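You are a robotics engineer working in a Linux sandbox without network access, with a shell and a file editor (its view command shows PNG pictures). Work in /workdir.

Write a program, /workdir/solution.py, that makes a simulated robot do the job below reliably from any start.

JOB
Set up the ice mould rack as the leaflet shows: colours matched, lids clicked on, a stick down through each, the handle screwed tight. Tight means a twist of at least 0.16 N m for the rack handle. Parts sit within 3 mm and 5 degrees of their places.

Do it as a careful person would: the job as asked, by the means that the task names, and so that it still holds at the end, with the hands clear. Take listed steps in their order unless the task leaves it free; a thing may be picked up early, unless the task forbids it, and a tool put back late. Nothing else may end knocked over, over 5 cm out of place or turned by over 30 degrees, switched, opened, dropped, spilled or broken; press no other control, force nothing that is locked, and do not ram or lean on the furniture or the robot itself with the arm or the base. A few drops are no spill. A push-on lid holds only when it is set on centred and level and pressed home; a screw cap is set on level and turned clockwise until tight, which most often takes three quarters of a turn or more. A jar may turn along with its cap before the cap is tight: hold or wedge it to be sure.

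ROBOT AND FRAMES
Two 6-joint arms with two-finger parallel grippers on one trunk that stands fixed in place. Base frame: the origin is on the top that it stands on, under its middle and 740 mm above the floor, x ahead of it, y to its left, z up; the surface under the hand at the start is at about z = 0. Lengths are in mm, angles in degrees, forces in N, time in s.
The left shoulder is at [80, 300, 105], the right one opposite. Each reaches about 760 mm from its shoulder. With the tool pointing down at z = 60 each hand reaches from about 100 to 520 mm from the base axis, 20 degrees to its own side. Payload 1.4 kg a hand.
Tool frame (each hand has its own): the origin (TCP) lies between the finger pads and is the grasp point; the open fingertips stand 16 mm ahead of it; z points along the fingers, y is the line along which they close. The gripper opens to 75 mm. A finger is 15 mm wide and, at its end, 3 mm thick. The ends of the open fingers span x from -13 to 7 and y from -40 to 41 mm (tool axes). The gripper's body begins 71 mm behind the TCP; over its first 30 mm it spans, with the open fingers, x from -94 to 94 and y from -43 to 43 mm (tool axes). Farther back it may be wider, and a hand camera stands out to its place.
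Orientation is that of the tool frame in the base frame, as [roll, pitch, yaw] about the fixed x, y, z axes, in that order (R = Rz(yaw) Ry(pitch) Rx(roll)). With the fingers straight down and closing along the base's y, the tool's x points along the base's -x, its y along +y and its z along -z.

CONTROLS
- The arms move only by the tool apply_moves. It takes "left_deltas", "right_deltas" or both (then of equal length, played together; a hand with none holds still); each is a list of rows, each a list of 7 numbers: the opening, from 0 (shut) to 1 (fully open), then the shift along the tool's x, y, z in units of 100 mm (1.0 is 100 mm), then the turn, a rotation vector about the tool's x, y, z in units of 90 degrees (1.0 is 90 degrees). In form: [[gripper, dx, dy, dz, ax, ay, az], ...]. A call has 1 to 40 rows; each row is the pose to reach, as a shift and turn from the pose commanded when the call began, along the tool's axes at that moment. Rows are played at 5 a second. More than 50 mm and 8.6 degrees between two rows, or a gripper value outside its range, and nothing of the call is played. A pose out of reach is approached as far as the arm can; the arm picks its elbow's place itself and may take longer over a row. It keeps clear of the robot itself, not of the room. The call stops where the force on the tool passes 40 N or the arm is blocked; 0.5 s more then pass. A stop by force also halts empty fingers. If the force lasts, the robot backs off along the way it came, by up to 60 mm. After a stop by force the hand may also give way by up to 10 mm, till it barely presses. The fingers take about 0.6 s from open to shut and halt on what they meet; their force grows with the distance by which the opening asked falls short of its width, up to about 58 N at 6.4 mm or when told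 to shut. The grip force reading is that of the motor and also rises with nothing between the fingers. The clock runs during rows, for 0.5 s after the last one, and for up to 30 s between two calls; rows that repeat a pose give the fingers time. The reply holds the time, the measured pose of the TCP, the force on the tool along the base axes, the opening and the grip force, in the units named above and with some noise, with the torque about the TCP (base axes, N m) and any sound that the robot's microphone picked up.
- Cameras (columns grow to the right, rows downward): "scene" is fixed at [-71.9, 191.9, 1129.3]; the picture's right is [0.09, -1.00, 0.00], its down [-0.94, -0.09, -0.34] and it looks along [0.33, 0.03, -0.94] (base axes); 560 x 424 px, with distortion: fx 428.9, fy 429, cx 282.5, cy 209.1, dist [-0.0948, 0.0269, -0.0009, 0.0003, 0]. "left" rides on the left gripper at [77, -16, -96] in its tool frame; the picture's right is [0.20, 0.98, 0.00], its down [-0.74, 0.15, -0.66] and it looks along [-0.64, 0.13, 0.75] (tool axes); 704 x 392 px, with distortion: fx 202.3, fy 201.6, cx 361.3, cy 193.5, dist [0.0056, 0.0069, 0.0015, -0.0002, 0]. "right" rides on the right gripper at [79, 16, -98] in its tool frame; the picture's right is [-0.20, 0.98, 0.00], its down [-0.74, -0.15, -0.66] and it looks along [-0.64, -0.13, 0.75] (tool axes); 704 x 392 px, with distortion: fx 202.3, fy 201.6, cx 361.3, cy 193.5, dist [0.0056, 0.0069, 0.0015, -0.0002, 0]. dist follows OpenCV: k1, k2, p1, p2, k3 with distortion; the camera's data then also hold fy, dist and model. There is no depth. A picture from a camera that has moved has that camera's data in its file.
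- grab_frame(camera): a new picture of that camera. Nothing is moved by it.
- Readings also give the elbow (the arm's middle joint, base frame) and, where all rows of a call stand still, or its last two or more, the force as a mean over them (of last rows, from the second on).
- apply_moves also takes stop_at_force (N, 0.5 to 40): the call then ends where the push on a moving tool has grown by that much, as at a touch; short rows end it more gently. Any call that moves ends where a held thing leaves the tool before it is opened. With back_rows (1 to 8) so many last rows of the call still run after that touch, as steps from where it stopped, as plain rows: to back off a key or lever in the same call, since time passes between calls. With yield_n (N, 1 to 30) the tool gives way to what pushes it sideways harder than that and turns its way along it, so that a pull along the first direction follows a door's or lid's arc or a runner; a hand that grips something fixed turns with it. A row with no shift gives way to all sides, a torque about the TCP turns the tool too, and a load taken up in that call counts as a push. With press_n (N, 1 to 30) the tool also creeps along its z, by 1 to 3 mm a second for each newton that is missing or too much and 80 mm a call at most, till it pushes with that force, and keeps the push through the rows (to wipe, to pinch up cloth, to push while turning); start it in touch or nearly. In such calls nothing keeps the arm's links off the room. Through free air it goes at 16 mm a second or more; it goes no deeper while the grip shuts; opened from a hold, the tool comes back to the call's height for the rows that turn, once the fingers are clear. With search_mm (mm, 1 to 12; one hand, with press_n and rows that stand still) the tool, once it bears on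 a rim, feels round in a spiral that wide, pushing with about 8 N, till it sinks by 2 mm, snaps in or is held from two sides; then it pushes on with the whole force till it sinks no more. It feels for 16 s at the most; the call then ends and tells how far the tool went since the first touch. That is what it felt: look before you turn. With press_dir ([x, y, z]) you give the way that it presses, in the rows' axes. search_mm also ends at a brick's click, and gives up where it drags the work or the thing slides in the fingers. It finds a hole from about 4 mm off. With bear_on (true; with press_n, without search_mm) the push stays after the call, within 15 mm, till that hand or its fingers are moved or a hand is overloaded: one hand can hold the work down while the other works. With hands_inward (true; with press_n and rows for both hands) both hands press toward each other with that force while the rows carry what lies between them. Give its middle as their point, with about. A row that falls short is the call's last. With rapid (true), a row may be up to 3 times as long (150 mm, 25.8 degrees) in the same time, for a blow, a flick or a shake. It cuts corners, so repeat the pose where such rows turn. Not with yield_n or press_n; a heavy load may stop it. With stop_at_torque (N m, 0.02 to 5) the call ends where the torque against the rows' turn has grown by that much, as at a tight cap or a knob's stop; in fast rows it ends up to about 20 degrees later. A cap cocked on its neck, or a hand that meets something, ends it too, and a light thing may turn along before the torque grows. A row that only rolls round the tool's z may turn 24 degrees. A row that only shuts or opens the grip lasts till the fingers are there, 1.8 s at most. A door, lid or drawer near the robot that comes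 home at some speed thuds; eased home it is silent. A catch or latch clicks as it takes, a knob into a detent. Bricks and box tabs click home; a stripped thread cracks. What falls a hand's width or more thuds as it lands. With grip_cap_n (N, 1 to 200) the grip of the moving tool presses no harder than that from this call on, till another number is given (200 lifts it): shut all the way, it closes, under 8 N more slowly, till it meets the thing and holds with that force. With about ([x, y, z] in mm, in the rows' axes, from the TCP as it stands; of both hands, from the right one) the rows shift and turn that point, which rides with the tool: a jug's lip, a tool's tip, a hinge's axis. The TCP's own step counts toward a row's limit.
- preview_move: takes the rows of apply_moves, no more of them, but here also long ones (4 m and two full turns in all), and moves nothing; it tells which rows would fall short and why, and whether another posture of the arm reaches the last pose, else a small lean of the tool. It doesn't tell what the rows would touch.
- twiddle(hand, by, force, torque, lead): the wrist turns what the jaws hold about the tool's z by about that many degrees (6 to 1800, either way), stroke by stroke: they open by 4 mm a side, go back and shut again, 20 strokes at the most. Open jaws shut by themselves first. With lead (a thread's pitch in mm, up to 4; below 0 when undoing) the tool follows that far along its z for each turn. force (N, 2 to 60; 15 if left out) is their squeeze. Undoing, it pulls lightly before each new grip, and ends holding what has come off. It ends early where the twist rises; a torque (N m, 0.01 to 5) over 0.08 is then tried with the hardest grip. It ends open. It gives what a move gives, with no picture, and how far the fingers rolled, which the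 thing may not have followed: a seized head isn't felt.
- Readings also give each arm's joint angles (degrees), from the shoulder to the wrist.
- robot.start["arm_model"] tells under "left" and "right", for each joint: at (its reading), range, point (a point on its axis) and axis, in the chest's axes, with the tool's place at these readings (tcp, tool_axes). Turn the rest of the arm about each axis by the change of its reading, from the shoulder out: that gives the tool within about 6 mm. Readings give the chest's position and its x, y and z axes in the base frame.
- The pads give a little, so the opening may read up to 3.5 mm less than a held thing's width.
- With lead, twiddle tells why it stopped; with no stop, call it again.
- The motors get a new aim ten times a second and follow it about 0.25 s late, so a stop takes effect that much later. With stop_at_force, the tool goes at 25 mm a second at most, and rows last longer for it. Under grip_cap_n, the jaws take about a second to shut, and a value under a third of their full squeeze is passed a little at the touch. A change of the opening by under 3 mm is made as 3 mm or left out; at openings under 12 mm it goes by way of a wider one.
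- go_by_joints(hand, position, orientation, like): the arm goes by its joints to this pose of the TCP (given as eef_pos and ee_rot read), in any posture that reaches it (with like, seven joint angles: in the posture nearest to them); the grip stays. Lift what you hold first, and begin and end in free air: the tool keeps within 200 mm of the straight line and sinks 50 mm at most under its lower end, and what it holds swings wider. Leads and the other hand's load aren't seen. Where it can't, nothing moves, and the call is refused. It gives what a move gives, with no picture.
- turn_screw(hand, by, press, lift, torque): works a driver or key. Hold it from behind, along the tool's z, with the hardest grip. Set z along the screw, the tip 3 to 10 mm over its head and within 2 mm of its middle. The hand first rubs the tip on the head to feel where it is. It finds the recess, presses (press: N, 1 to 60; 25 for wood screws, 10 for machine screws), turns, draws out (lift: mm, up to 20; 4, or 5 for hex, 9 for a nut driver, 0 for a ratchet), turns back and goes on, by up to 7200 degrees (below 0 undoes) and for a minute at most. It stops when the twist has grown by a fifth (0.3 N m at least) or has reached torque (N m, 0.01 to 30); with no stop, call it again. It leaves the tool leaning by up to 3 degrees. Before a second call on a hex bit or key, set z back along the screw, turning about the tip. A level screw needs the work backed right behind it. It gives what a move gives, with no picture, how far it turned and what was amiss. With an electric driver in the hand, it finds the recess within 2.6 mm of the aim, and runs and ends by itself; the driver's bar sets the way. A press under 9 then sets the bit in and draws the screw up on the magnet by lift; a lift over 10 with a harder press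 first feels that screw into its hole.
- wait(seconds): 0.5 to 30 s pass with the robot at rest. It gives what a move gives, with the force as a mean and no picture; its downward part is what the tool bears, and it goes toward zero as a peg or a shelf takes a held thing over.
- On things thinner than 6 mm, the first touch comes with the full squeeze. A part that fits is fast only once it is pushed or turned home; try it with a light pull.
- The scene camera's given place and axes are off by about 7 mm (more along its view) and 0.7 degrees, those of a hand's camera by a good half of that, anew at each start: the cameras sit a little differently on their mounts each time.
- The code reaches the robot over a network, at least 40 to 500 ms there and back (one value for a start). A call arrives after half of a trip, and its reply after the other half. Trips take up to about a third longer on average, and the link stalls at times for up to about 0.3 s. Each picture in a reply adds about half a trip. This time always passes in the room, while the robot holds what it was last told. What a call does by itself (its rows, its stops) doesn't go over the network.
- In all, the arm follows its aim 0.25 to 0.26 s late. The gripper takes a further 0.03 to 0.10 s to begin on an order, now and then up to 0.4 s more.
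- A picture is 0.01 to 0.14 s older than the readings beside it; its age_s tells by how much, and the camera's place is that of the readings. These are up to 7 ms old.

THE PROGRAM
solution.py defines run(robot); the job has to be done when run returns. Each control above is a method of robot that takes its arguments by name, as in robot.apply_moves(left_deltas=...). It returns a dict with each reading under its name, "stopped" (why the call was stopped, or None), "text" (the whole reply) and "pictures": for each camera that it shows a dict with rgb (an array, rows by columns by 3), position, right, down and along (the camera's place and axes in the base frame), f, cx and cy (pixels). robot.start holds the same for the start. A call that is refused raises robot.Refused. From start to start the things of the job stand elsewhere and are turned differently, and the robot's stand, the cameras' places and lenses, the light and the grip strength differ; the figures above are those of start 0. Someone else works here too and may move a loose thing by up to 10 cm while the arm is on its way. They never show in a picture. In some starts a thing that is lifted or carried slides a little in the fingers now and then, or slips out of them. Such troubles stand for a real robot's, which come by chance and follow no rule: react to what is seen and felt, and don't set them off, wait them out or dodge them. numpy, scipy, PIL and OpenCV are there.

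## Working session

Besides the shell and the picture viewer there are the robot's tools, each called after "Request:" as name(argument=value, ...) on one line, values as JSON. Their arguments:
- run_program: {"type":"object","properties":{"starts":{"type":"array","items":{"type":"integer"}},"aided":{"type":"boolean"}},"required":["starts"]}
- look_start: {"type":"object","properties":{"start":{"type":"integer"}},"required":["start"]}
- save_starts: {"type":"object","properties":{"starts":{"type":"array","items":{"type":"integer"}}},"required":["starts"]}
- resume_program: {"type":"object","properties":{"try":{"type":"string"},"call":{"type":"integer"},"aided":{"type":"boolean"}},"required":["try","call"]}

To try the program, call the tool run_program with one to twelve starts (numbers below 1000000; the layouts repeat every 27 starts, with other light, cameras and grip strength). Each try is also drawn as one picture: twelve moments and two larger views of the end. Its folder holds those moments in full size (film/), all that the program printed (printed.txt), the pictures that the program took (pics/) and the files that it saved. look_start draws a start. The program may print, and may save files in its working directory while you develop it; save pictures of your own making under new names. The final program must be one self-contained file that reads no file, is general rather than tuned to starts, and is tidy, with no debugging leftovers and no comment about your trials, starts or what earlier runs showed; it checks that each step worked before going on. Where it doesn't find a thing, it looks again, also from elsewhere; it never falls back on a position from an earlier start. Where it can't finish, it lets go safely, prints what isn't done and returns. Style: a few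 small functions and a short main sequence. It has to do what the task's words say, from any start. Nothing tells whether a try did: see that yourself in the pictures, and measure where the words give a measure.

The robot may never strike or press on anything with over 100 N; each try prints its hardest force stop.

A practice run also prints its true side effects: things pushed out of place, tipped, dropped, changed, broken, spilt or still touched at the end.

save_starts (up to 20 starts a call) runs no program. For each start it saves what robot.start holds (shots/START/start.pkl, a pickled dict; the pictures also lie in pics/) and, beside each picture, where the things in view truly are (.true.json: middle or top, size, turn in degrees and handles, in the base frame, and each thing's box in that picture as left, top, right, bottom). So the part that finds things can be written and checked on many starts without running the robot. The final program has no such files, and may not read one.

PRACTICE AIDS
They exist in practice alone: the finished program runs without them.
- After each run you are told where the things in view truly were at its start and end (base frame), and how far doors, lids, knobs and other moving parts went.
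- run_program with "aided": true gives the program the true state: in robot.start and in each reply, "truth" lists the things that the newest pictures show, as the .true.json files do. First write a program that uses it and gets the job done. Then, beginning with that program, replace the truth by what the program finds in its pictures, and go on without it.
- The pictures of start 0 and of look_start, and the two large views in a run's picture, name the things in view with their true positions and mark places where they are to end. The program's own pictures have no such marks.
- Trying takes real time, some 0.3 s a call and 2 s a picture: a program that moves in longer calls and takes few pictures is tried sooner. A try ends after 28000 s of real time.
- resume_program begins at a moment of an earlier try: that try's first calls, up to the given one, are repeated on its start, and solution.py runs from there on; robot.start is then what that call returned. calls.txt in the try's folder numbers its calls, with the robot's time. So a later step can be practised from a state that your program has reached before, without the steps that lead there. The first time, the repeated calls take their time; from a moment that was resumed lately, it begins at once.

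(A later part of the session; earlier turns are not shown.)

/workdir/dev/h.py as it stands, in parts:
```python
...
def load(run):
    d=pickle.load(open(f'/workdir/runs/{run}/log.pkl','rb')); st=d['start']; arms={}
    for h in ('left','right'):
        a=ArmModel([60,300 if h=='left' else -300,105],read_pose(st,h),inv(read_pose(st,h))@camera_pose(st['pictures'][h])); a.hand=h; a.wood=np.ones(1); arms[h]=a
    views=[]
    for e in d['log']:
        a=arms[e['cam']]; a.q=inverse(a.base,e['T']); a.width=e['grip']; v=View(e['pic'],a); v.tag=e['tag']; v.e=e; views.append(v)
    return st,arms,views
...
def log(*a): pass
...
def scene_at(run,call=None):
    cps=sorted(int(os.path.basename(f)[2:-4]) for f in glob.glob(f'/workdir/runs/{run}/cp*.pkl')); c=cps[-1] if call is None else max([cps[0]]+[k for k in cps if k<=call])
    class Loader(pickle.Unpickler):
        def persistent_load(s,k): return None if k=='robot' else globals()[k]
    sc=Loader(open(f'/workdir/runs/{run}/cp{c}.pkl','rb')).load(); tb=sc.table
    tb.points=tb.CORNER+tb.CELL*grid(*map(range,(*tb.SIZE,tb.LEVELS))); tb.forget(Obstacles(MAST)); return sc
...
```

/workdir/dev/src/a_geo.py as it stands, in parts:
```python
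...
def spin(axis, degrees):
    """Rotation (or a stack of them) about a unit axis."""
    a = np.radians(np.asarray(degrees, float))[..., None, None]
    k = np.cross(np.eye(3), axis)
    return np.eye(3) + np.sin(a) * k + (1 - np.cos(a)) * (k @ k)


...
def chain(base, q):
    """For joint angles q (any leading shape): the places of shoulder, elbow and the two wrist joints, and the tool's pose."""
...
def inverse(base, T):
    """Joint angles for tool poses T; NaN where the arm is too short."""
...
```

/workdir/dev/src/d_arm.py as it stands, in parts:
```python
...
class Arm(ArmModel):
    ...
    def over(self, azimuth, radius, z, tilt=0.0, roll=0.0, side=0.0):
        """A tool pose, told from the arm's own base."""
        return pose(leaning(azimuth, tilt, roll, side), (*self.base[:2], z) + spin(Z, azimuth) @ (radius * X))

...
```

```bash
cd /workdir/dev; cat > t36.py <<'E'
from h import *
import re
from scipy.optimize import least_squares
B,OK=pickle.load(open('prevB.pkl','rb')); B=B[B[:,0]>-70]; B[:,6]=75
a=scene_at('016_start0').arms[0]; a.errors=np.zeros(15); a.base=np.array([0,0,105.]); rows=[]
for l in open('/workdir/runs/018_start2/out.txt'):
    w=l.split()[3:]
    if w[0]=='opening': op=int(w[1]); continue
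    for v,r in re.findall(r"\((-?\d+), '(\d+)'\)",l):
        k=dict(azimuth=0,z=30,tilt=0,roll=0 if w[0] in('roll','az') else int(w[1]),side=0); k['azimuth' if w[0]=='az' else w[0]]=int(v); rows.append([*inverse(a.base,a.over(radius=int(r),**k)),op,0,0])
rows=np.array(rows); rows=rows[np.isfinite(rows).all(1)]; n0=len(B); B=np.r_[B,rows]; q=B[:,:6]; op=B[:,6]
J,T=chain(a.base,q)
def seg(p,a,b):
    d=b-a; t=np.clip(((p-a)*d).sum(-1,keepdims=True)/(d*d).sum(-1,keepdims=True),0,1); return np.linalg.norm(p-a-t*d,axis=-1),t[...,0]
def sd(P,c,h):
    d=abs(P-c)-np.abs(h); return np.linalg.norm(np.maximum(d,0),axis=-1)+np.minimum(d.max(-1),0)
def parts(x):
    s=x[9:].reshape(-1,4); f=s[:NF]; L=np.concatenate([np.broadcast_to(s[NF:],(len(q),len(s)-NF,4))]+[(f+op[:,None,None]/2*np.array([0,1,0,0]))*[1,sg,1,1] for sg in (1,-1)],1)
    P=np.einsum('nij,nkj->nki',T[:,:3,:3],L[...,:3])+T[:,None,:3,3]; R=L[...,3]
    base=seg(P,np.array([0,0,-50.]),np.array([0,0,x[0]]))[0]-x[1]-R
    d,t=seg(P,J[0][:,None],J[1][:,None]); up=d-30-x[2]*t-R
    ax=spin(Z,q[:,0])@Y; sh=seg(P,(J[0]-ax*x[3])[:,None],(J[0]+ax*x[4])[:,None])[0]-x[5]-R
    pl=sd(P,np.zeros(3),[x[6],x[7],x[8]])-R
    return np.stack([base,up,sh,pl],1)
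def res(x,soft):
    d=parts(x).reshape(len(q),-1); return np.r_[-soft*np.log(np.exp(-(d-d.min(1,keepdims=True))/soft).sum(1))+d.min(1),0.1*(x-x0)]
for NF,S in ((2,[[0,2,10,22],[-30,20,-62,35],[85,-17,-106,32],[-44,0,-85,60],[-44,0,-150,50]]),(3,[[0,2,10,22],[-5,20,-62,32],[-70,20,-62,32],[85,-8,-106,32],[85,-28,-106,32],[-44,0,-85,60],[-44,0,-150,50],[30,-10,-130,35]])):
  x=x0=np.r_[60,40,0,15,15,35,40,100,10,np.ravel(S)].astype(float)
  for soft in (3,0.3): x=least_squares(res,x,args=(soft,),loss='soft_l1',f_scale=2,max_nfev=40).x
  p=parts(x); r=p.min((1,2)); print(abs(r[:n0]).mean(),abs(r[n0:]).mean(),np.percentile(r,[0,1,5,50,95,99,100]),x[:9],x[9:].reshape(-1,4).round().tolist(),np.bincount(p.min(2).argmin(1)),np.bincount(p.min(1).argmin(1)))
for k in np.argsort(-r)[:14]: print('   ',k<n0,r[k].round(),q[k].round(),T[k,:3,3].round(),p[k].min(1).round())
E
python3 t36.py
```

```text
3.6099607223348316 2.2987892024727414 [-30.92 -20.36  -6.54   0.07   7.01  11.77  22.52] [ 59.79  27.65 -23.27   2.67  -2.67  31.7   23.17  88.77  55.48] [[2.0, 2.0, 4.0, 24.0], [-9.0, 9.0, -59.0, 38.0], [84.0, -19.0, -110.0, 34.0], [-32.0, 3.0, -77.0, 62.0], [-45.0, -3.0, -164.0, 49.0]] [ 17 151 389 266] [304  68  23 119 148  57 104]
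3.069065663930229 1.7982742456217222 [-31.15 -19.58  -5.71  -0.09   5.96   9.4   14.36] [ 51.39  25.19 -33.46  15.   -44.19  -1.21  20.97  86.16  53.9 ] [[1.0, 2.0, 5.0, 27.0], [-4.0, 15.0, -60.0, 33.0], [-43.0, 1.0, -58.0, 46.0], [91.0, -16.0, -110.0, 29.0], [83.0, -30.0, -110.0, 28.0], [-27.0, 2.0, -79.0, 61.0], [-49.0, -1.0, -173.0, 53.0], [38.0, -9.0, -114.0, 24.0]] [ 19 517  22 265] [229  74  66  22   5 121 123  23  61  83  16]
    True 14.0 [ 43. -59. 161.  45.   2. -91.] [154.  92.  42.] [40. 19. 51. 14.]
    True 13.0 [-70.  20. 120.  80. -14.  36.] [  32. -130.   42.] [74. 44. 81. 13.]
    True 12.0 [-39. -56. 165.  37.  -4. 105.] [174. -99.  34.] [52. 12. 44. 32.]
    True 11.0 [-60.  -2. 137.  68. -40.  96.] [   8. -161.   25.] [65. 37. 63. 11.]
    True 10.0 [-55.  21. 125.  76. -26.  48.] [  33. -124.   26.] [71. 39. 76. 10.]
    True 10.0 [-49.  -0. 132.  79. -15.  96.] [ 79. -92.  36.] [32. 25. 53. 10.]
    True 10.0 [-52. -34. 149.  57. -39.  66.] [  24. -149.   46.] [32. 10. 27. 15.]
    True 10.0 [-69. -28. 144.  54.  -2. -53.] [  19. -159.   43.] [57. 24. 56. 10.]
    True 9.0 [-60.   4. 132.  72. -37.  95.] [  13. -155.   26.] [70. 41. 68.  9.]
    True 9.0 [-40.  -3. 140.  69. -45.  74.] [  27. -135.   35.] [37. 13. 38.  9.]
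    False 9.0 [-17. -31. 149.  62.   0.  43.] [102.  -0.  30.] [42.  9. 43. 46.]
    True 9.0 [-20.  11. 132.  73. -21.  44.] [ 85. -65.  28.] [49. 21. 59.  9.]
    True 9.0 [-64. -26. 161.  22.  54.  23.] [194. -65.  51.] [22.  9. 53. 26.]
    False 8.0 [ 18. -30. 148.  62.   0. -52.] [109.   0.  30.] [46.  8. 39. 49.]
```

```bash
cd /workdir/dev; wc -l src/*.py x_dev.py h.py; cat b.sh
```

```text
  180 src/a_geo.py
  187 src/b_view.py
   71 src/c_room.py
  186 src/d_arm.py
   53 src/e_plan.py
  263 src/f_things.py
  124 src/g_find.py
   61 src/h_table.py
  103 src/k_scene.py
   90 src/l_survey.py
   77 src/m_ways.py
  225 src/n_job.py
   51 x_dev.py
   80 h.py
 1751 total
#!/bin/bash
cd /workdir; cat dev/src/[a-w]_*.py dev/x_dev.py dev/$1.py > solution.py; python3 -m py_compile solution.py
```

```bash
cd /workdir/dev; cat src/a_geo.py src/b_view.py src/c_room.py
```

```text
from contextlib import suppress
from copy import copy

import cv2
import numpy as np
from scipy import ndimage
from scipy.optimize import linear_sum_assignment

X, Y, Z = np.eye(3)
DOWN = np.diag([-1.0, 1.0, -1.0])


def unit(v):
    v = np.asarray(v, float)
    return v / (np.linalg.norm(v, axis=-1, keepdims=True) + 1e-12)


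def spin(axis, degrees):
    """Rotation (or a stack of them) about a unit axis."""
    a = np.radians(np.asarray(degrees, float))[..., None, None]
    k = np.cross(np.eye(3), axis)
    return np.eye(3) + np.sin(a) * k + (1 - np.cos(a)) * (k @ k)


def rot(degrees):
    """Rotation from a rotation vector in degrees."""
    return cv2.Rodrigues(np.radians(np.asarray(degrees, float)))[0]


def rotvec(R):
    return np.degrees(cv2.Rodrigues(np.ascontiguousarray(R[:3, :3]))[0].ravel())


def pose(R=np.eye(3), p=(0, 0, 0)):
    R, p = np.asarray(R, float), np.asarray(p, float)
    T = np.zeros(np.broadcast_shapes(R.shape[:-2], p.shape[:-1]) + (4, 4))
    T[..., :3, :3], T[..., :3, 3], T[..., 3, 3] = R, p, 1
    return T


def shift(*p):
    return pose(p=p if len(p) == 3 else p[0])


def level_pose(x, y, yaw, z=0.0):
    return pose(spin(Z, yaw), (x, y, z))


def tilt_of(place):
    return np.degrees(np.arccos(np.clip(place[2, 2], -1, 1)))


def inv(T):
    return np.linalg.inv(T)


def apply(T, points):
    return np.asarray(points, float) @ np.swapaxes(T[..., :3, :3], -1, -2) + (T[:3, 3] if T.ndim == 2 else T[..., None, :3, 3])


def nudged(T, x):
    """T shifted by x[:3] and turned by x[3:], both in its own axes."""
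    return T @ pose(rot(x[3:]), x[:3])


def gap(A, B):
    """The step from A to B in A's axes, as nudged takes it."""
    D = inv(A) @ B
    return np.r_[D[:3, 3], rotvec(D)]


def heading(v):
    return np.degrees(np.arctan2(v[..., 1], v[..., 0]))


def wrap(degrees, period=360):
    return (degrees + period / 2) % period - period / 2


def ramp(value, low, high):
    return np.clip((value - low) / (high - low), 0, 1)


def grid(*ranges):
    return np.stack(np.meshgrid(*ranges, indexing="ij"), -1).astype(float)


def circle(radius, z=0.0, n=48):
    a = np.arange(n) * 2 * np.pi / n
    return np.c_[radius * np.cos(a), radius * np.sin(a), np.full(n, float(z))]


def drum(radius, low, high):
    return np.r_[circle(radius, low, 64), circle(radius, high, 64)]


# The arm: shoulder offset, upper arm, forearm, wrist link, and the TCP seen from the wrist.
SHOULDER, UPPER, FOREARM, WRIST, REACH = 20.0, 264.0, np.array([245.0, 0, 60]), 74.0, np.array([44.0, 0, 166.3])
LIMITS = np.array([[-145, 145], [-88, 118], [2, 175], [-88, 88], [-88, 88], [-118, 118]], float)


def chain(base, q):
    """For joint angles q (any leading shape): the places of shoulder, elbow and the two wrist joints, and the tool's pose."""
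    q = np.moveaxis(np.asarray(q, float), -1, 0)
    yaw, fore = spin(Z, q[0]), q[1] + q[2] - 90
    last = yaw @ spin(Y, fore + q[3])
    links = [yaw @ (SHOULDER * X), yaw @ spin(Y, q[1]) @ (UPPER * Z), yaw @ spin(Y, fore) @ FOREARM, last @ (WRIST * X)]
    joints = base + np.cumsum(links, 0)
    R = last @ spin(Z, q[4]) @ spin(X, q[5]) @ spin(Y, 90)
    return joints, pose(R, joints[-1] + R @ REACH)


def forward(base, q):
    return chain(base, q)[1]


def inverse(base, T):
    """Joint angles for tool poses T; NaN where the arm is too short."""
    wrist = T[..., :3, 3] - T[..., :3, :3] @ REACH - base
    yaw = heading(wrist)
    R = spin(Z, -yaw) @ T[..., :3, :3]
    pitch = np.degrees(np.arctan2(-R[..., 2, 2], R[..., 0, 2]))
    side = np.degrees(np.arcsin(np.clip(R[..., 1, 2], -1, 1)))
    rest = spin(Z, -side) @ spin(Y, -pitch) @ R
    r = np.hypot(wrist[..., 0], wrist[..., 1]) - SHOULDER - WRIST * np.cos(np.radians(pitch))
    z = wrist[..., 2] + WRIST * np.sin(np.radians(pitch))
    d, fore = np.hypot(r, z), np.linalg.norm(FOREARM)
    with np.errstate(invalid="ignore"):
        upper = np.degrees(np.arctan2(r, z) - np.arccos((d * d + UPPER ** 2 - fore ** 2) / (2 * d * UPPER)))
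        elbow = np.degrees(np.arccos((d * d - UPPER ** 2 - fore ** 2) / (2 * UPPER * fore)) + np.arctan2(FOREARM[2], FOREARM[0]))
    roll = np.degrees(np.arctan2(rest[..., 2, 1], rest[..., 1, 1]))
    return np.stack([yaw, upper, elbow, wrap(pitch - upper - elbow + 90), side, roll], -1)


def slack(q):
    """Degrees left to the nearest joint limit; negative when out of reach."""
    return np.nan_to_num(np.minimum(q - LIMITS[:, 0], LIMITS[:, 1] - q), nan=-99).min(-1)


def leaning(azimuth, tilt, roll=0.0, side=0.0):
    """Tool axes: fingers down, leaning by tilt toward the azimuth and by side across it, then rolled."""
    return spin(Z, azimuth) @ spin(Y, -np.asarray(tilt)) @ spin(X, side) @ spin(Z, roll) @ DOWN


class ArmModel:
    """Where an arm's tool and camera truly are for given joint readings."""

    SPREAD = np.array([0.7, 0.7, 0.7, 3, 3, 3, 2, 2, 2, 4, 4, 6, 0.5, 0.5, 0.5])

    def __init__(self, base, start, mount):
        self.base, self.given_mount = np.asarray(base, float), mount
        self.first = inverse(self.base, start)
        self.errors = np.zeros(15)  # of the six joints, the tool's first place, the camera's place and its turn

    def foot(self, errors=None):
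        errors = self.errors if errors is None else errors
        return errors[6:9] + forward(self.base, self.first)[:3, 3] - forward(0, self.first + errors[:6])[:3, 3]

    def tool_at(self, q, errors=None):
        errors = self.errors if errors is None else errors
        return forward(self.foot(errors), q + errors[:6])

    def joints_for(self, T):
        return inverse(self.foot(), T) - self.errors[:6]

    def mount(self, errors=None):
        return nudged(self.given_mount, (self.errors if errors is None else errors)[9:])


def box(low, high):
    return grid(*zip(low, high)).reshape(-1, 3)


def hand_pieces(width):
    """The hand as convex pieces, each given by its corners in the tool's axes."""
    tip = np.array([[x, y, z] for z, xs, ys in ((16, (-7, 5), (0, 3)), (-7, (-28, 7), (0, 8)), (-55, (-58, 8), (2, 26)), (-68, (-58, 8), (2, 26)))
                    for x in xs for y in ys], float)
    heel = box((-92, 2, -70), (-50, 28, -54))
    fingers = [(piece + width / 2 * Y) * [1, side, 1] for side in (1, -1) for piece in (tip, heel)]
    return fingers + [box((-95, -48, -95), (3, 48, -62)), box((-76, -32, -160), (-12, 32, -95))]


# ---------------------------------------------------------------- pictures

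PURPLE, ORANGE, GREEN, STEEL, PALE = range(5)
COLOURS = ("purple ", "orange ", "green ", "", "")


def balanced(rgb):
    """A picture with its grain smoothed and the light's own colour taken out."""
    rgb = cv2.GaussianBlur(np.float32(rgb), (0, 0), 0.65)
    some = rgb[::3, ::3].reshape(-1, 3)
    greys = some[(some.min(1) > 0.68 * some.max(1)) & (some.max(1) < 245) & (some.max(1) > 40)]
    cast = np.median(greys / greys.mean(1, keepdims=True), 0) if len(greys) > 200 else np.ones(3)
    return np.uint8(np.clip(rgb / (1 + (cast - 1) * ramp(rgb.max(-1, keepdims=True), 250, 210)) + 0.5, 0, 255))


def brightness(rgb):
    return rgb.mean(-1)


def chroma(rgb):
    return np.ptp(rgb, axis=-1)


def greyness(rgb):
    return ramp(chroma(rgb) / (rgb.max(-1) + 15), 0.32, 0.15)


def warmth(rgb):
    return (rgb[..., 0] - rgb[..., 2]) / np.interp(rgb[..., 1], [0, 30, 70, 130, 255], [25, 45, 70, 90, 90])


def yellowness(rgb):
    """About 0.5 for the table's wood, and 0.7 for that of the boards and sticks."""
    return (rgb[..., 1] - rgb[..., 2]) / np.maximum(rgb[..., 0] - rgb[..., 2], 1)


def hue(rgb, colour):
    """How near the hue is to purple, orange or green, from 0 to 1, however pale it is."""
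    r, g, b = np.moveaxis(rgb, -1, 0)
    floor = 3 + 0.04 * g
    if colour == PURPLE:
        return ramp(b - g, floor, 2.5 * floor) * ramp(r - g, -0.1 * floor, floor) * ramp((b - g) / (abs(r - g) + 4), 0.45, 0.7)
    if colour == ORANGE:
        return ramp(r - b, 2 * floor, 4 * floor) * ramp(r - g, -floor, 0) * ramp(g - b, 0, floor)
    return ramp(g - b, floor, 3 * floor) * ramp(g - r, 0.1 * floor, floor)


def camera_pose(picture):
    u, _, v = np.linalg.svd(np.c_[picture["right"], picture["down"], picture["along"]])
    return pose(u @ v, picture["position"])


class View:
    """A hand camera's picture, with the joint angles and the opening that were read for it."""

    TABLE = grid(range(20, 500, 8), range(-300, 500, 8), [0])

    def __init__(self, picture, arm):
        self.arm, self.q, self.width = arm, arm.q.copy(), arm.width
        self.focal, self.centre = np.array([picture["f"], picture["fy"]]), np.array([picture["cx"], picture["cy"]])
        self.dist = np.array(picture["dist"], float)
        self.pixels = cv2.cvtColor(balanced(picture["rgb"]), cv2.COLOR_RGB2RGBA)
        self.place()
        table = warmth(self.at(self.TABLE))
        arm.wood = np.r_[arm.wood, table[table > 0.45]][-20000:]
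        self.wood = np.median(arm.wood)

    def place(self):
        """Works out where the camera was, and blanks the pixels that the robot's own hand covers."""
        self.tool = self.arm.tool_at(self.q)
        self.camera = self.tool @ self.arm.mount()
        self.eye = self.camera[:3, 3]
        mask = np.full(self.pixels.shape[:2], 255, np.uint8)
        for corners in hand_pieces(self.width):
            uv = self.project(apply(self.tool, corners))
            cv2.fillConvexPoly(mask, cv2.convexHull(np.int32(uv[np.isfinite(uv[:, 0])])), 0)
        self.pixels[..., 3] = cv2.erode(mask, np.ones((5, 5)))

    def project(self, points):
        p = (np.asarray(points, float) - self.eye) @ self.camera[:3, :3]
        depth = np.where(p[..., 2] > 0.3 * np.linalg.norm(p, axis=-1), p[..., 2], np.nan)
        x, y, (k1, k2, p1, p2, k3) = p[..., 0] / depth, p[..., 1] / depth, self.dist
        r = x * x + y * y
        grow = 1 + r * (k1 + r * (k2 + r * k3))
        bent = [x * grow + 2 * p1 * x * y + p2 * (r + 2 * x * x), y * grow + p1 * (r + 2 * y * y) + 2 * p2 * x * y]
        return np.stack(bent, -1) * self.focal + self.centre

    def on_level(self, uv, z):
        """Where the ray through a pixel meets the height z."""
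        flat = cv2.undistortPoints(((uv - self.centre) / self.focal).reshape(1, 1, 2), np.eye(3), self.dist)
        ray = self.camera[:3, :3] @ np.r_[flat[0, 0], 1]
        return self.eye + ray * (z - self.eye[2]) / min(ray[2], -1e-3)

    def scale(self, point):
        """Pixels per millimetre at a point."""
        return self.focal[0] / max((point - self.eye) @ self.camera[:3, 2], 20)

    def colours(self, uv=None):
        """The colours at pixel places of any shape, or all of them; NaN outside the picture and on the hand."""
        found = self.pixels
        if uv is not None:
            flat = np.clip(np.nan_to_num(uv, nan=-9), -9, 9999).reshape(-1, 2).astype(np.float32)
            found = cv2.remap(found, np.resize(flat, (len(flat) // 512 + 1, 512, 2)), None, cv2.INTER_LINEAR)
            found = found.reshape(-1, 4)[:len(flat)].reshape(*uv.shape[:-1], 4)
        return np.where(found[..., 3:] > 250, np.float32(found[..., :3]), np.float32("nan"))

    def at(self, points):
        return self.colours(self.project(points))

    def woodiness(self, rgb):
        yellow = yellowness(rgb)
        return ramp(yellow, 0.3, 0.4) * ramp(yellow, 1, 0.85) * ramp(warmth(rgb) / self.wood, 1.55, 1.3) * (1 - greyness(rgb))

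    def tint(self, rgb, colour):
        """How well colours fit a part, from 0 to 1; orange has to stand out from the wood of the table."""
        if colour == PURPLE:
            r, g, b = np.moveaxis(rgb, -1, 0)
            return ramp((b - g + 0.2 * (r - g)) / (g + 15), 0.06, 0.2) * ramp((r - g) / (g + 15), 0.03, 0.15)
        if colour == ORANGE:
            return hue(rgb, ORANGE) * ramp(warmth(rgb) / self.wood, 1.25, 1.55)
        if colour == PALE:
            return self.woodiness(rgb) * ramp(yellowness(rgb), 0.55, 0.62)
        return hue(rgb, GREEN) if colour == GREEN else greyness(rgb)


def edge_marks(view, points, uv, normal, reach, feature=None, sign=None, half=None):
    """Looks across an outline, reach pixels to each side, for a step. Gives marks (point, pixel found, normal) and the steps' heights.

    With a sign, only steps count where the feature falls (1) or rises (-1) along the normal.
    With half, it looks for a strip that is twice so many pixels wide."""
    steps = np.arange(-reach - 1, reach + 1.01, 0.5)

    def falls(uv):
        profile = view.colours(uv[:, None] + normal[:, None] * steps[:, None])
        profile = feature(profile) if feature else profile
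        fall = profile[:, :-2] - profile[:, 2:]
        return np.linalg.norm(fall, axis=-1) if sign is None else np.maximum(fall * sign, 0)
    fall = falls(uv) if half is None else np.sqrt(falls(uv - normal * half) * falls(uv + normal * half))
    seen, fall, steps = np.isfinite(fall).all(1), np.nan_to_num(fall), steps[1:-1]
    best = (fall * (1 - 0.4 * (steps / (reach + 1)) ** 2)).argmax(1)
    height = fall[np.arange(len(best)), best]
    weight = np.maximum(fall - 0.4 * height[:, None], 0) * (abs(steps - steps[best, None]) <= 1.5)
    offset = (weight * steps).sum(1) / (weight.sum(1) + 1e-9)
    return np.c_[points, uv + normal * offset[:, None], normal], np.where(seen, height, np.nan)


def outline(view, place, corners, count=48):
    """Points along the outline of a convex shape: in its own axes, as pixels, and the outward normals there."""
    uv = view.project(apply(place, corners))
    if not np.isfinite(uv).all():
        return np.zeros((0, 3)), np.zeros((0, 2)), np.zeros((0, 2))
    hull = cv2.convexHull(uv.astype(np.float32), returnPoints=False)[:, 0]
    ahead = np.roll(hull, -1)
    lengths = np.linalg.norm(uv[ahead] - uv[hull], axis=1)
    at = (np.arange(count) + 0.5) * lengths.sum() / count
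    side = np.searchsorted(lengths.cumsum(), at)
    back = ((lengths.cumsum()[side] - at) / lengths[side])[:, None]
    points = corners[hull[side]] * back + corners[ahead[side]] * (1 - back)
    return points, view.project(apply(place, points)), unit(uv[ahead[side]] - uv[hull[side]])[:, ::-1] * [1, -1]


def line(view, place, points, direction):
    """Like an outline, for points on straight lines that run in this direction."""
    uv = view.project(apply(place, points))
    return points, uv, unit(view.project(apply(place, points + direction)) - uv)[:, ::-1] * [1, -1]


def misses(view, marks, place):
    """How many pixels each mark lies off the thing's outline."""
    return ((view.project(apply(place, marks[:, :3])) - marks[:, 3:5]) * marks[:, 5:7]).sum(1)


def solve(residuals, spread, scale=1.0, start=None, rounds=4):
    """Robust least squares for small corrections whose likely size is known."""
    spread = np.asarray(spread, float)
    x = np.zeros(len(spread)) if start is None else np.array(start, float)
    for _ in range(rounds):
        miss = residuals(x)
        slope = np.nan_to_num([(residuals(x + step) - miss) / 1e-4 for step in 1e-4 * np.diag(spread)]) / scale
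        miss, move = np.nan_to_num(miss) / scale, np.zeros(len(x))
        for _ in range(4):
            weighted = slope / (1 + (miss + move @ slope) ** 2)
            move = -np.linalg.solve(weighted @ slope.T + np.eye(len(x)), weighted @ miss + x / spread)
        x = x + move * spread
    return x


# ---------------------------------------------------------------- what stands in the way

# A solid is a box with rounded upright edges, given in the axes of the thing that it belongs to:
# half its length, half its width, the rounding's radius at its foot and at its top, its foot and its top.
MAST = [(shift(0, 0, 0), solid) for solid in ((0, 0, 52, 52, 0, 60), (0, 0, 30, 30, 60, 900))]
FLOOR = 5.0


def beads(*knots, count):
    """Balls (x, y, z, radius) evenly along each stretch between these."""
    return np.vstack([np.linspace(a, b, count, endpoint=False) for a, b in zip(knots, knots[1:])] + [knots[-1:]])


FINGER = np.vstack([beads((tip, 1.5, 14.5, 1.5), (waist, 4, -7, 4), (root, 14, -55, 13), count=4)
                    for tip, waist, root in ((3.5, 3, -4), (0.5, -6, -18), (-2.5, -15, -32), (-5.5, -24, -46))]
                   + [beads((-62, 15, -64, 15), (-80, 15, -64, 15), count=1)])
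BODY = np.vstack([beads((-79, y, -79, 21), (-13, y, -79, 21), count=3) for y in (-32, -11, 11, 32)]
                 + [beads((-44, 0, -110, 36), (-44, 0, -180, 38), count=3), [(-84, 0, -112, 28)]])
CAMERA = beads((86, 17, -106, 32), (60, 14, -130, 20), (-5, 0, -135, 20), count=2)


def moved_balls(T, balls):
    centres = apply(T, balls[:, :3])
    return np.concatenate([centres, np.broadcast_to(balls[:, 3:], centres.shape[:-1] + (1,))], -1)


def link_solid(start, end, radius):
    along = unit(end - start)
    across = unit(np.cross(along, (0.3, 0.5, 0.8)))
    return pose(np.c_[across, np.cross(along, across), along], start), (0, 0, radius, radius, -0.7 * radius, np.linalg.norm(end - start) + 0.7 * radius)


class Obstacles:
    """Solids, each with its pose, and the clutter on the table, to measure distances from."""

    FAR = 30.0

    def __init__(self, solids, clutter=None):
        self.places, self.sizes = (np.array(column, float) for column in zip(*solids))
        self.middles = self.places[:, :3, 3] + self.places[:, :3, 2] * self.sizes[:, 4:].mean(1, keepdims=True)
        halves = np.c_[self.sizes[:, :2] + self.sizes[:, 2:4].max(1, keepdims=True), np.diff(self.sizes[:, 4:]) / 2]
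        self.bounds = (abs(self.places[:, :3, :3]) @ halves[..., None])[..., 0]
        self.clutter = clutter

    def distance(self, points, within):
        """How far each point is from the nearest solid, where that is within so far."""
        flat = points.reshape(-1, 3)
        least = np.full(len(flat), float(within))
        near = (self.middles + self.bounds > flat.min(0, initial=9999) - within) & (self.middles - self.bounds < flat.max(0, initial=-9999) + within)
        for n in np.flatnonzero(near.all(1)):
            half_x, half_y, low_radius, top_radius, low, top = self.sizes[n]
            x, y, z = self.places[n, :3, :3].T @ (flat - self.places[n, :3, 3]).T
            x, y, beyond = np.maximum(abs(x) - half_x, 0), np.maximum(abs(y) - half_y, 0), np.maximum(low - z, z - top)
            aside = np.sqrt(x * x + y * y) - low_radius - (top_radius - low_radius) * ramp(z, low, top)
            least = np.minimum(least, np.where((aside > 0) & (beyond > 0), np.sqrt(aside ** 2 + beyond ** 2), np.maximum(aside, beyond)))
        return least.reshape(points.shape[:-1])

    def clearance(self, balls):
        """For each row of balls, the least distance to a solid, the clutter or the table, up to FAR."""
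        least = np.minimum(self.distance(balls[..., :3], self.FAR + 45), balls[..., 2] - FLOOR)
        if self.clutter is not None:
            least = np.minimum(least, self.clutter.distance(balls[..., :3]))
        return np.minimum(least - balls[..., 3], self.FAR).min(-1)

    def hide(self, points, eye):
        """Which of the points a solid hides from the eye, or nearly."""
        depths = np.r_[5:60:4, 60:170:7]
        rays = points[:, None] + unit(eye - points)[:, None] * depths[:, None]
        return (self.distance(rays, 4) < np.minimum(depths / 5, 3)).any(1)
```

```bash
cd /workdir/dev; cat src/d_arm.py src/e_plan.py
```

```text
# ---------------------------------------------------------------- moving

class Trouble(Exception):
    """A step has not worked."""


def steps(start, end, mm, degrees):
    """Joint angles from start (left out) to end, so close together that the tool moves by this much at most."""
    tools = forward(0, np.linspace(start, end, 9))
    shifts = np.linalg.norm(np.diff(tools[:, :3, 3], axis=0), axis=1)
    turns = np.degrees(np.linalg.norm(np.diff(tools[:, :3, :3], axis=0), axis=(1, 2))) / 2 ** 0.5
    return np.linspace(start, end, 2 + int(8 * max(shifts.max() / mm, turns.max() / degrees)))[1:]


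def along(points, mm, degrees):
    return np.vstack([steps(start, end, mm, degrees) for start, end in zip(points, points[1:])])


class Arm(ArmModel):
    """One arm with its hand. Poses are true ones; joint angles are those that are read."""

    PLAY = np.array([0.2, 0.48, 0.4, 0.28, 0.28, 0.25])  # how far friction keeps each joint behind its aim
    STIFFNESS = np.radians([80, 80, 80, 10, 10, 10]) * 1000  # N mm for each degree that a joint is off its aim

    def __init__(self, robot, hand):
        self.robot, self.hand, self.side = robot, hand, 1 if hand == "left" else -1
        start = self.read_pose(robot.start)
        super().__init__((60, 300 * self.side, 105), start, inv(start) @ camera_pose(robot.start["pictures"][hand]))
        self.heard = ""
        self.read(robot.start)
        self.rest = self.joints_for(self.over(50 if hand == "left" else -25, 290, 230, 23))
        self.aim, self.trust, self.opening = self.q.copy(), np.ones(6), 75.0
        self.wood = np.ones(1)  # how warm the table has looked to its camera
        self.held = self.grip = None  # the part in the fingers, and its pose in the tool's axes

    def read_pose(self, reply):
        roll, pitch, yaw = reply[self.hand + "_ee_rot"]
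        return pose(spin(Z, yaw) @ spin(Y, pitch) @ spin(X, roll), reply[self.hand + "_eef_pos"])

    def read(self, reply):
        self.reply, self.q = reply, inverse(self.base, self.read_pose(reply))
        self.width, self.force = reply[self.hand + "_grip_width"], np.array(reply[self.hand + "_wrist_force"])
        self.heard += "".join(line for line in reply["text"].splitlines() if "heard" in line)

    @property
    def tool(self):
        return self.tool_at(self.q)

    @property
    def carried(self):
        return None if self.held is None else moved_balls(self.grip, self.held.balls)

    def look(self):
        if self.held:
            self.held.place = self.tool @ self.grip
        return View(self.robot.grab_frame(camera=self.hand)["pictures"][self.hand], self)

    def send(self, aims, **options):
        """Plays rows that take the joints' aims through these angles. Tells why they were cut short, if they were."""
        for first in range(0, len(aims), 40):
            rows = [[self.opening / 75, *gap(forward(0, self.aim), T) / np.repeat([100, 90], 3)] for T in forward(0, aims[first:first + 40])]
            self.read(self.robot.apply_moves(**{self.hand + "_deltas": np.array(rows).tolist()}, **options))
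            self.aim = aims[first:first + 40][-1].copy()
            if self.reply["stopped"] or "short" in self.reply["text"]:
                self.aim, self.trust = self.q.copy(), np.zeros(6)
                return self.reply["stopped"] or "out of reach"
        return None

    def follow(self, path, mm=40, free=True, **options):
        """Takes the joints through these angles, with their aims leading by the play."""
        lead, aims = np.clip(self.aim - self.q, -self.PLAY, self.PLAY), [self.aim]
        for last, q in zip([self.q, *path], path):
            lead = np.clip(lead + 8 * (q - last), -self.PLAY, self.PLAY)
            aims.append(q + lead)
        before = self.q
        stopped = self.send(along(aims, mm, 7.5), **options)
        if free and not stopped:
            settled = (abs(self.q - before) > 2) & (abs(lead) == self.PLAY)
            self.aim -= settled * (1 - 0.8 * self.trust) * (self.aim - self.q - lead)
            self.trust[settled] = 1
        return stopped

    def straight(self, T, mm=12, **options):
        """Takes the tool along a straight line to T."""
        step = gap(self.tool, T)
        count = 1 + int(max(np.linalg.norm(step[:3]) / mm, np.linalg.norm(step[3:]) / 6))
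        path = self.joints_for(np.array([nudged(self.tool, step * part) for part in np.linspace(0, 1, count + 1)[1:]]))
        if slack(path).min() < -1:
            raise Trouble("the way is out of reach")
        return self.follow(path, **options)

    def settle(self, T, point=(0, 0, 0), within=1.0):
        """Corrects the joints till this point of the tool is where T has it."""
        goal = self.joints_for(T)
        for attempt in range(6):
            if np.linalg.norm(apply(self.tool, point) - apply(T, point)) < within * (1 + attempt / 8) and abs(goal - self.q).max() < 0.6:
                break
            beyond = np.where(abs(goal - self.q) > 0.1, goal + 0.8 * self.PLAY * np.sign(goal - self.q), self.q)
            self.send(along([self.aim, beyond, beyond, goal], 40, 7.5))
            self.aim += 0.5 * (self.q - goal)

    def push(self, T, point, newtons):
        """Aims at T, and so far beyond it that this point of the tool bears down with so many newtons."""
        goal = self.joints_for(T)
        levers = (apply(self.tool_at(goal + 0.01 * np.eye(6)), [point])[:, 0, 2] - apply(T, point)[2]) / np.radians(0.01)
        return self.send(along([self.aim, goal - newtons * levers / self.STIFFNESS], 25, 5))

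    def fingers(self, opening, force=None):
        """Opens the fingers to this width, or shuts them with this force."""
        self.opening = float(opening)
        self.send(np.tile(self.aim, (1 if force is None else 3, 1)), **({} if force is None else {"grip_cap_n": force}))

    def balls(self, q, opening, carried=None):
        """The hand, the forearm and what is carried, as rows of balls for each set of joint angles."""
        joints, tool = chain(self.foot(), q + self.errors[:6])
        finger = FINGER + (0, opening / 2, 0, 0)
        hand = [CAMERA * (1, -self.side, 1, 1), BODY, finger, finger * (1, -1, 1, 1)] + ([] if carried is None else [carried])
        links = np.stack([joints[n] + (joints[n + 1] - joints[n]) * part for n, part in ((2, 0.5), (2, 0), (1, 0.75), (1, 0.5), (1, 0.25), (1, 0))], -2)
        return np.concatenate([moved_balls(tool, np.vstack(hand)), np.insert(links, 3, 45, -1)], -2)

    def own_room(self, q, balls):
        """About how far the hand keeps from where the robot stops it short of the arm's own base and upper arm."""
        shoulder, elbow = chain(self.foot(), q + self.errors[:6])[0][:2, ..., None, :]
        centres, radii = balls[..., :-6, :3], balls[..., :-6, 3]
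        offset, axis = centres - shoulder, unit(elbow - shoulder)
        upper = np.linalg.norm(offset - axis * np.clip((offset * axis).sum(-1, keepdims=True), 0, UPPER), axis=-1)
        base = np.linalg.norm(centres - np.clip(centres, (*self.base[:2], 0), (*self.base[:2], 70)), axis=-1)
        camera = np.arange(radii.shape[-1]) < len(CAMERA)
        return (np.minimum(upper - np.where(camera, 24, 45), base - np.where(camera, 56, 70)) - radii).min(-1)

    def room(self, q, obstacles, opening, carried=None):
        balls = self.balls(q, opening, carried)
        return np.minimum(obstacles.clearance(balls), 6 + self.own_room(q, balls) / 2)

    def solids(self):
        """The arm at rest, as the other one has to mind it."""
        joints, tool = chain(self.foot(), self.rest + self.errors[:6])
        links = [link_solid(start, end, 48) for start, end in zip(joints, joints[1:])]
        base = [(shift(*self.base[:2], 0), solid) for solid in ((0, 0, 52, 52, 0, 70), (0, 0, 46, 46, 70, 150))]
        return links + base + [(tool, (85, 35, 25, 25, -200, -55)), (tool, (30, 40, 25, 5, -55, 18))]

    def over(self, azimuth, radius, z, tilt=0.0, roll=0.0, side=0.0):
        """A tool pose, told from the arm's own base."""
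        return pose(leaning(azimuth, tilt, roll, side), (*self.base[:2], z) + spin(Z, azimuth) @ (radius * X))

    def ways_out(self, q):
        """Postures that lift the hand from q, the nearest first."""
        T, azimuth = self.tool_at(q), q[0]
        high = np.r_[q[0], self.joints_for(self.over(azimuth, 290, 235, 24))[1:5], q[5]]
        lifted = [shift(T[:3, 3] + up * Z - back * T[:3, 2]) @ pose(spin(spin(Z, azimuth) @ Y, -lean) @ T[:3, :3])
                  for up, back in ((25, 0), (0, 35), (55, 0), (20, 60), (90, 0), (130, 0)) for lean in (0, 12, 24)]
        ways = np.vstack([self.joints_for(np.array(lifted)), [(q + high) / 2, high]])
        ways = ways[slack(ways) > 1.5]
        return [[]] + [[way] for way in ways] + [[way, high] for way in ways[:-2:2]]

    def route(self, goal, obstacles):
        """Joint angles to pass on a way to the goal that keeps clear of the obstacles, or None."""
        carried, opening, known = self.carried, max(self.width, self.opening), {}
        ends = np.array([self.q, goal])
        rooms, places = self.room(ends, obstacles, opening, carried), forward(0, ends)[:, :3, 3]

        def clear(start, end):
            if (key := (*start, *end)) not in known:
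                q = steps(start, end, 14, 6)
                away = np.linalg.norm(forward(0, q)[:, None, :3, 3] - places, axis=-1)
                needed = np.minimum((np.minimum(rooms, 6) - 1.5 + 0.08 * away).min(1), 14)
                known[key] = all((self.room(q[n::3], obstacles, opening, carried) >= needed[n::3]).all() for n in range(min(3, len(q))))
            return known[key]
        routes = [[self.q, *out, *back[::-1], goal] for out in self.ways_out(self.q) for back in self.ways_out(goal)]
        for points in sorted(routes, key=lambda points: np.linalg.norm(np.diff(points, axis=0) * (1, 1, 1, 0.7, 0.7, 0.4), axis=1).sum() + 3 * len(points)):
            legs = list(zip(points, points[1:]))
            if all(known.get((*start, *end), True) for start, end in legs) and all(clear(*leg) for leg in [legs[0], *legs[:0:-1]]):
                return points[1:]
        return None

    def travel(self, T, obstacles):
        """Takes the tool to T through free air."""
        goal = self.joints_for(T)
        points = self.route(goal, obstacles) if slack(goal) > 0 else None
        if points is None:
            raise Trouble("there is no clear way")
        path = np.vstack([np.r_[steps(start, end, 30, 6.5), [end]] for start, end in zip([self.q, *points], points)])
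        if self.follow(path) or abs(self.q - goal).max() > 3:
            raise Trouble("the arm did not get there")


# ---------------------------------------------------------------- choosing grips

class Grasp:
    """A way to hold a part: the tool's pose in the part's axes, which may be turned about the part's upright."""

    def __init__(self, tool, turns, width, opening, cost=0.0):
        self.turns, self.width, self.opening, self.cost = turns, width, opening, cost
        self.tools = pose(spin(Z, np.array(turns))) @ tool


def pinch(height, depth, lean, turn=0):
    """A tool pose that has this point of a part's upright so deep between the fingers, which lean about their closing line."""
    return pose(spin(Z, turn) @ spin(Y, lean) @ DOWN, height * Z) @ shift(0, 0, -depth)


ANY_WAY, EITHER_WAY = np.arange(0, 360, 11.25), (0, 180)


def accesses(arm, grasps, place, rise, obstacles, failures=()):
    """For each grasp of a part at this place: the cost of its best tool pose that can also rise so far, and that pose."""
    which = np.concatenate([[n] * len(grasp.tools) for n, grasp in enumerate(grasps)])
    tools = place @ np.concatenate([grasp.tools for grasp in grasps])
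    q = arm.joints_for(pose(p=np.outer((0, 0.5, 1), rise * Z))[:, None] @ tools)
    spare, room = slack(q).min(0), np.full(len(tools), -1.0)
    for opening in {grasp.opening for grasp in grasps}:
        some = (spare > 2) & np.array([grasps[n].opening == opening for n in which])
        if some.any():
            room[some] = arm.room(q[:, some], obstacles, opening).min(0)
    q = np.nan_to_num(q[0])
    cost = 4 * ramp(room, 12, 1.5) ** 2 + 2 * ramp(spare, 8, 2) + ramp(q[:, 2], 50, 10) + abs(q[:, 4:]).sum(1) / 200
    cost[room < 1.5] = np.inf
    for failed in failures:
        cost += 2 * (np.linalg.norm((tools - failed)[:, :3] * (1, 1, 1, 0.02), axis=(1, 2)) < 0.6)
    best = [np.flatnonzero(which == n)[cost[which == n].argmin()] for n in range(len(grasps))]
    return cost[best] + [grasp.cost / 2 for grasp in grasps], tools[best]


def viewpoint(arm, point, R, obstacles, distance=85):
    """A free tool pose, turned about like R, that has a point well in the camera's view ahead of the fingers."""
    azimuth = heading(point - arm.base)
    roll = wrap(heading(R[:, 1]) - azimuth - 90)
    turns = np.array([spin(spin(Z, azimuth) @ Y, -lean) @ R for lean in (0, 10, 20)]
                     + [leaning(azimuth, tilt, part * np.clip(roll, -105, 105)) for part in (1, 0.5, 0) for tilt in (0, 10, 20, 30, 40, 50)])
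    tools = np.concatenate([pose(turns, point - turns @ (0.15 * ahead, 0, ahead)) for ahead in (distance, 0.75 * distance, 1.5 * distance)])
    q = arm.joints_for(tools)
    good = np.flatnonzero(slack(q) > 3)
    if len(good):
        cost = 8 * ramp(arm.room(q[good], obstacles, max(arm.opening, arm.width), arm.carried), 16, 0) + 3 * ramp(tools[good, 2, 3], 100, 60) + good / 20
        if cost.min() < 8:
            return tools[good[cost.argmin()]]
    raise Trouble("there is no place to look from")
```

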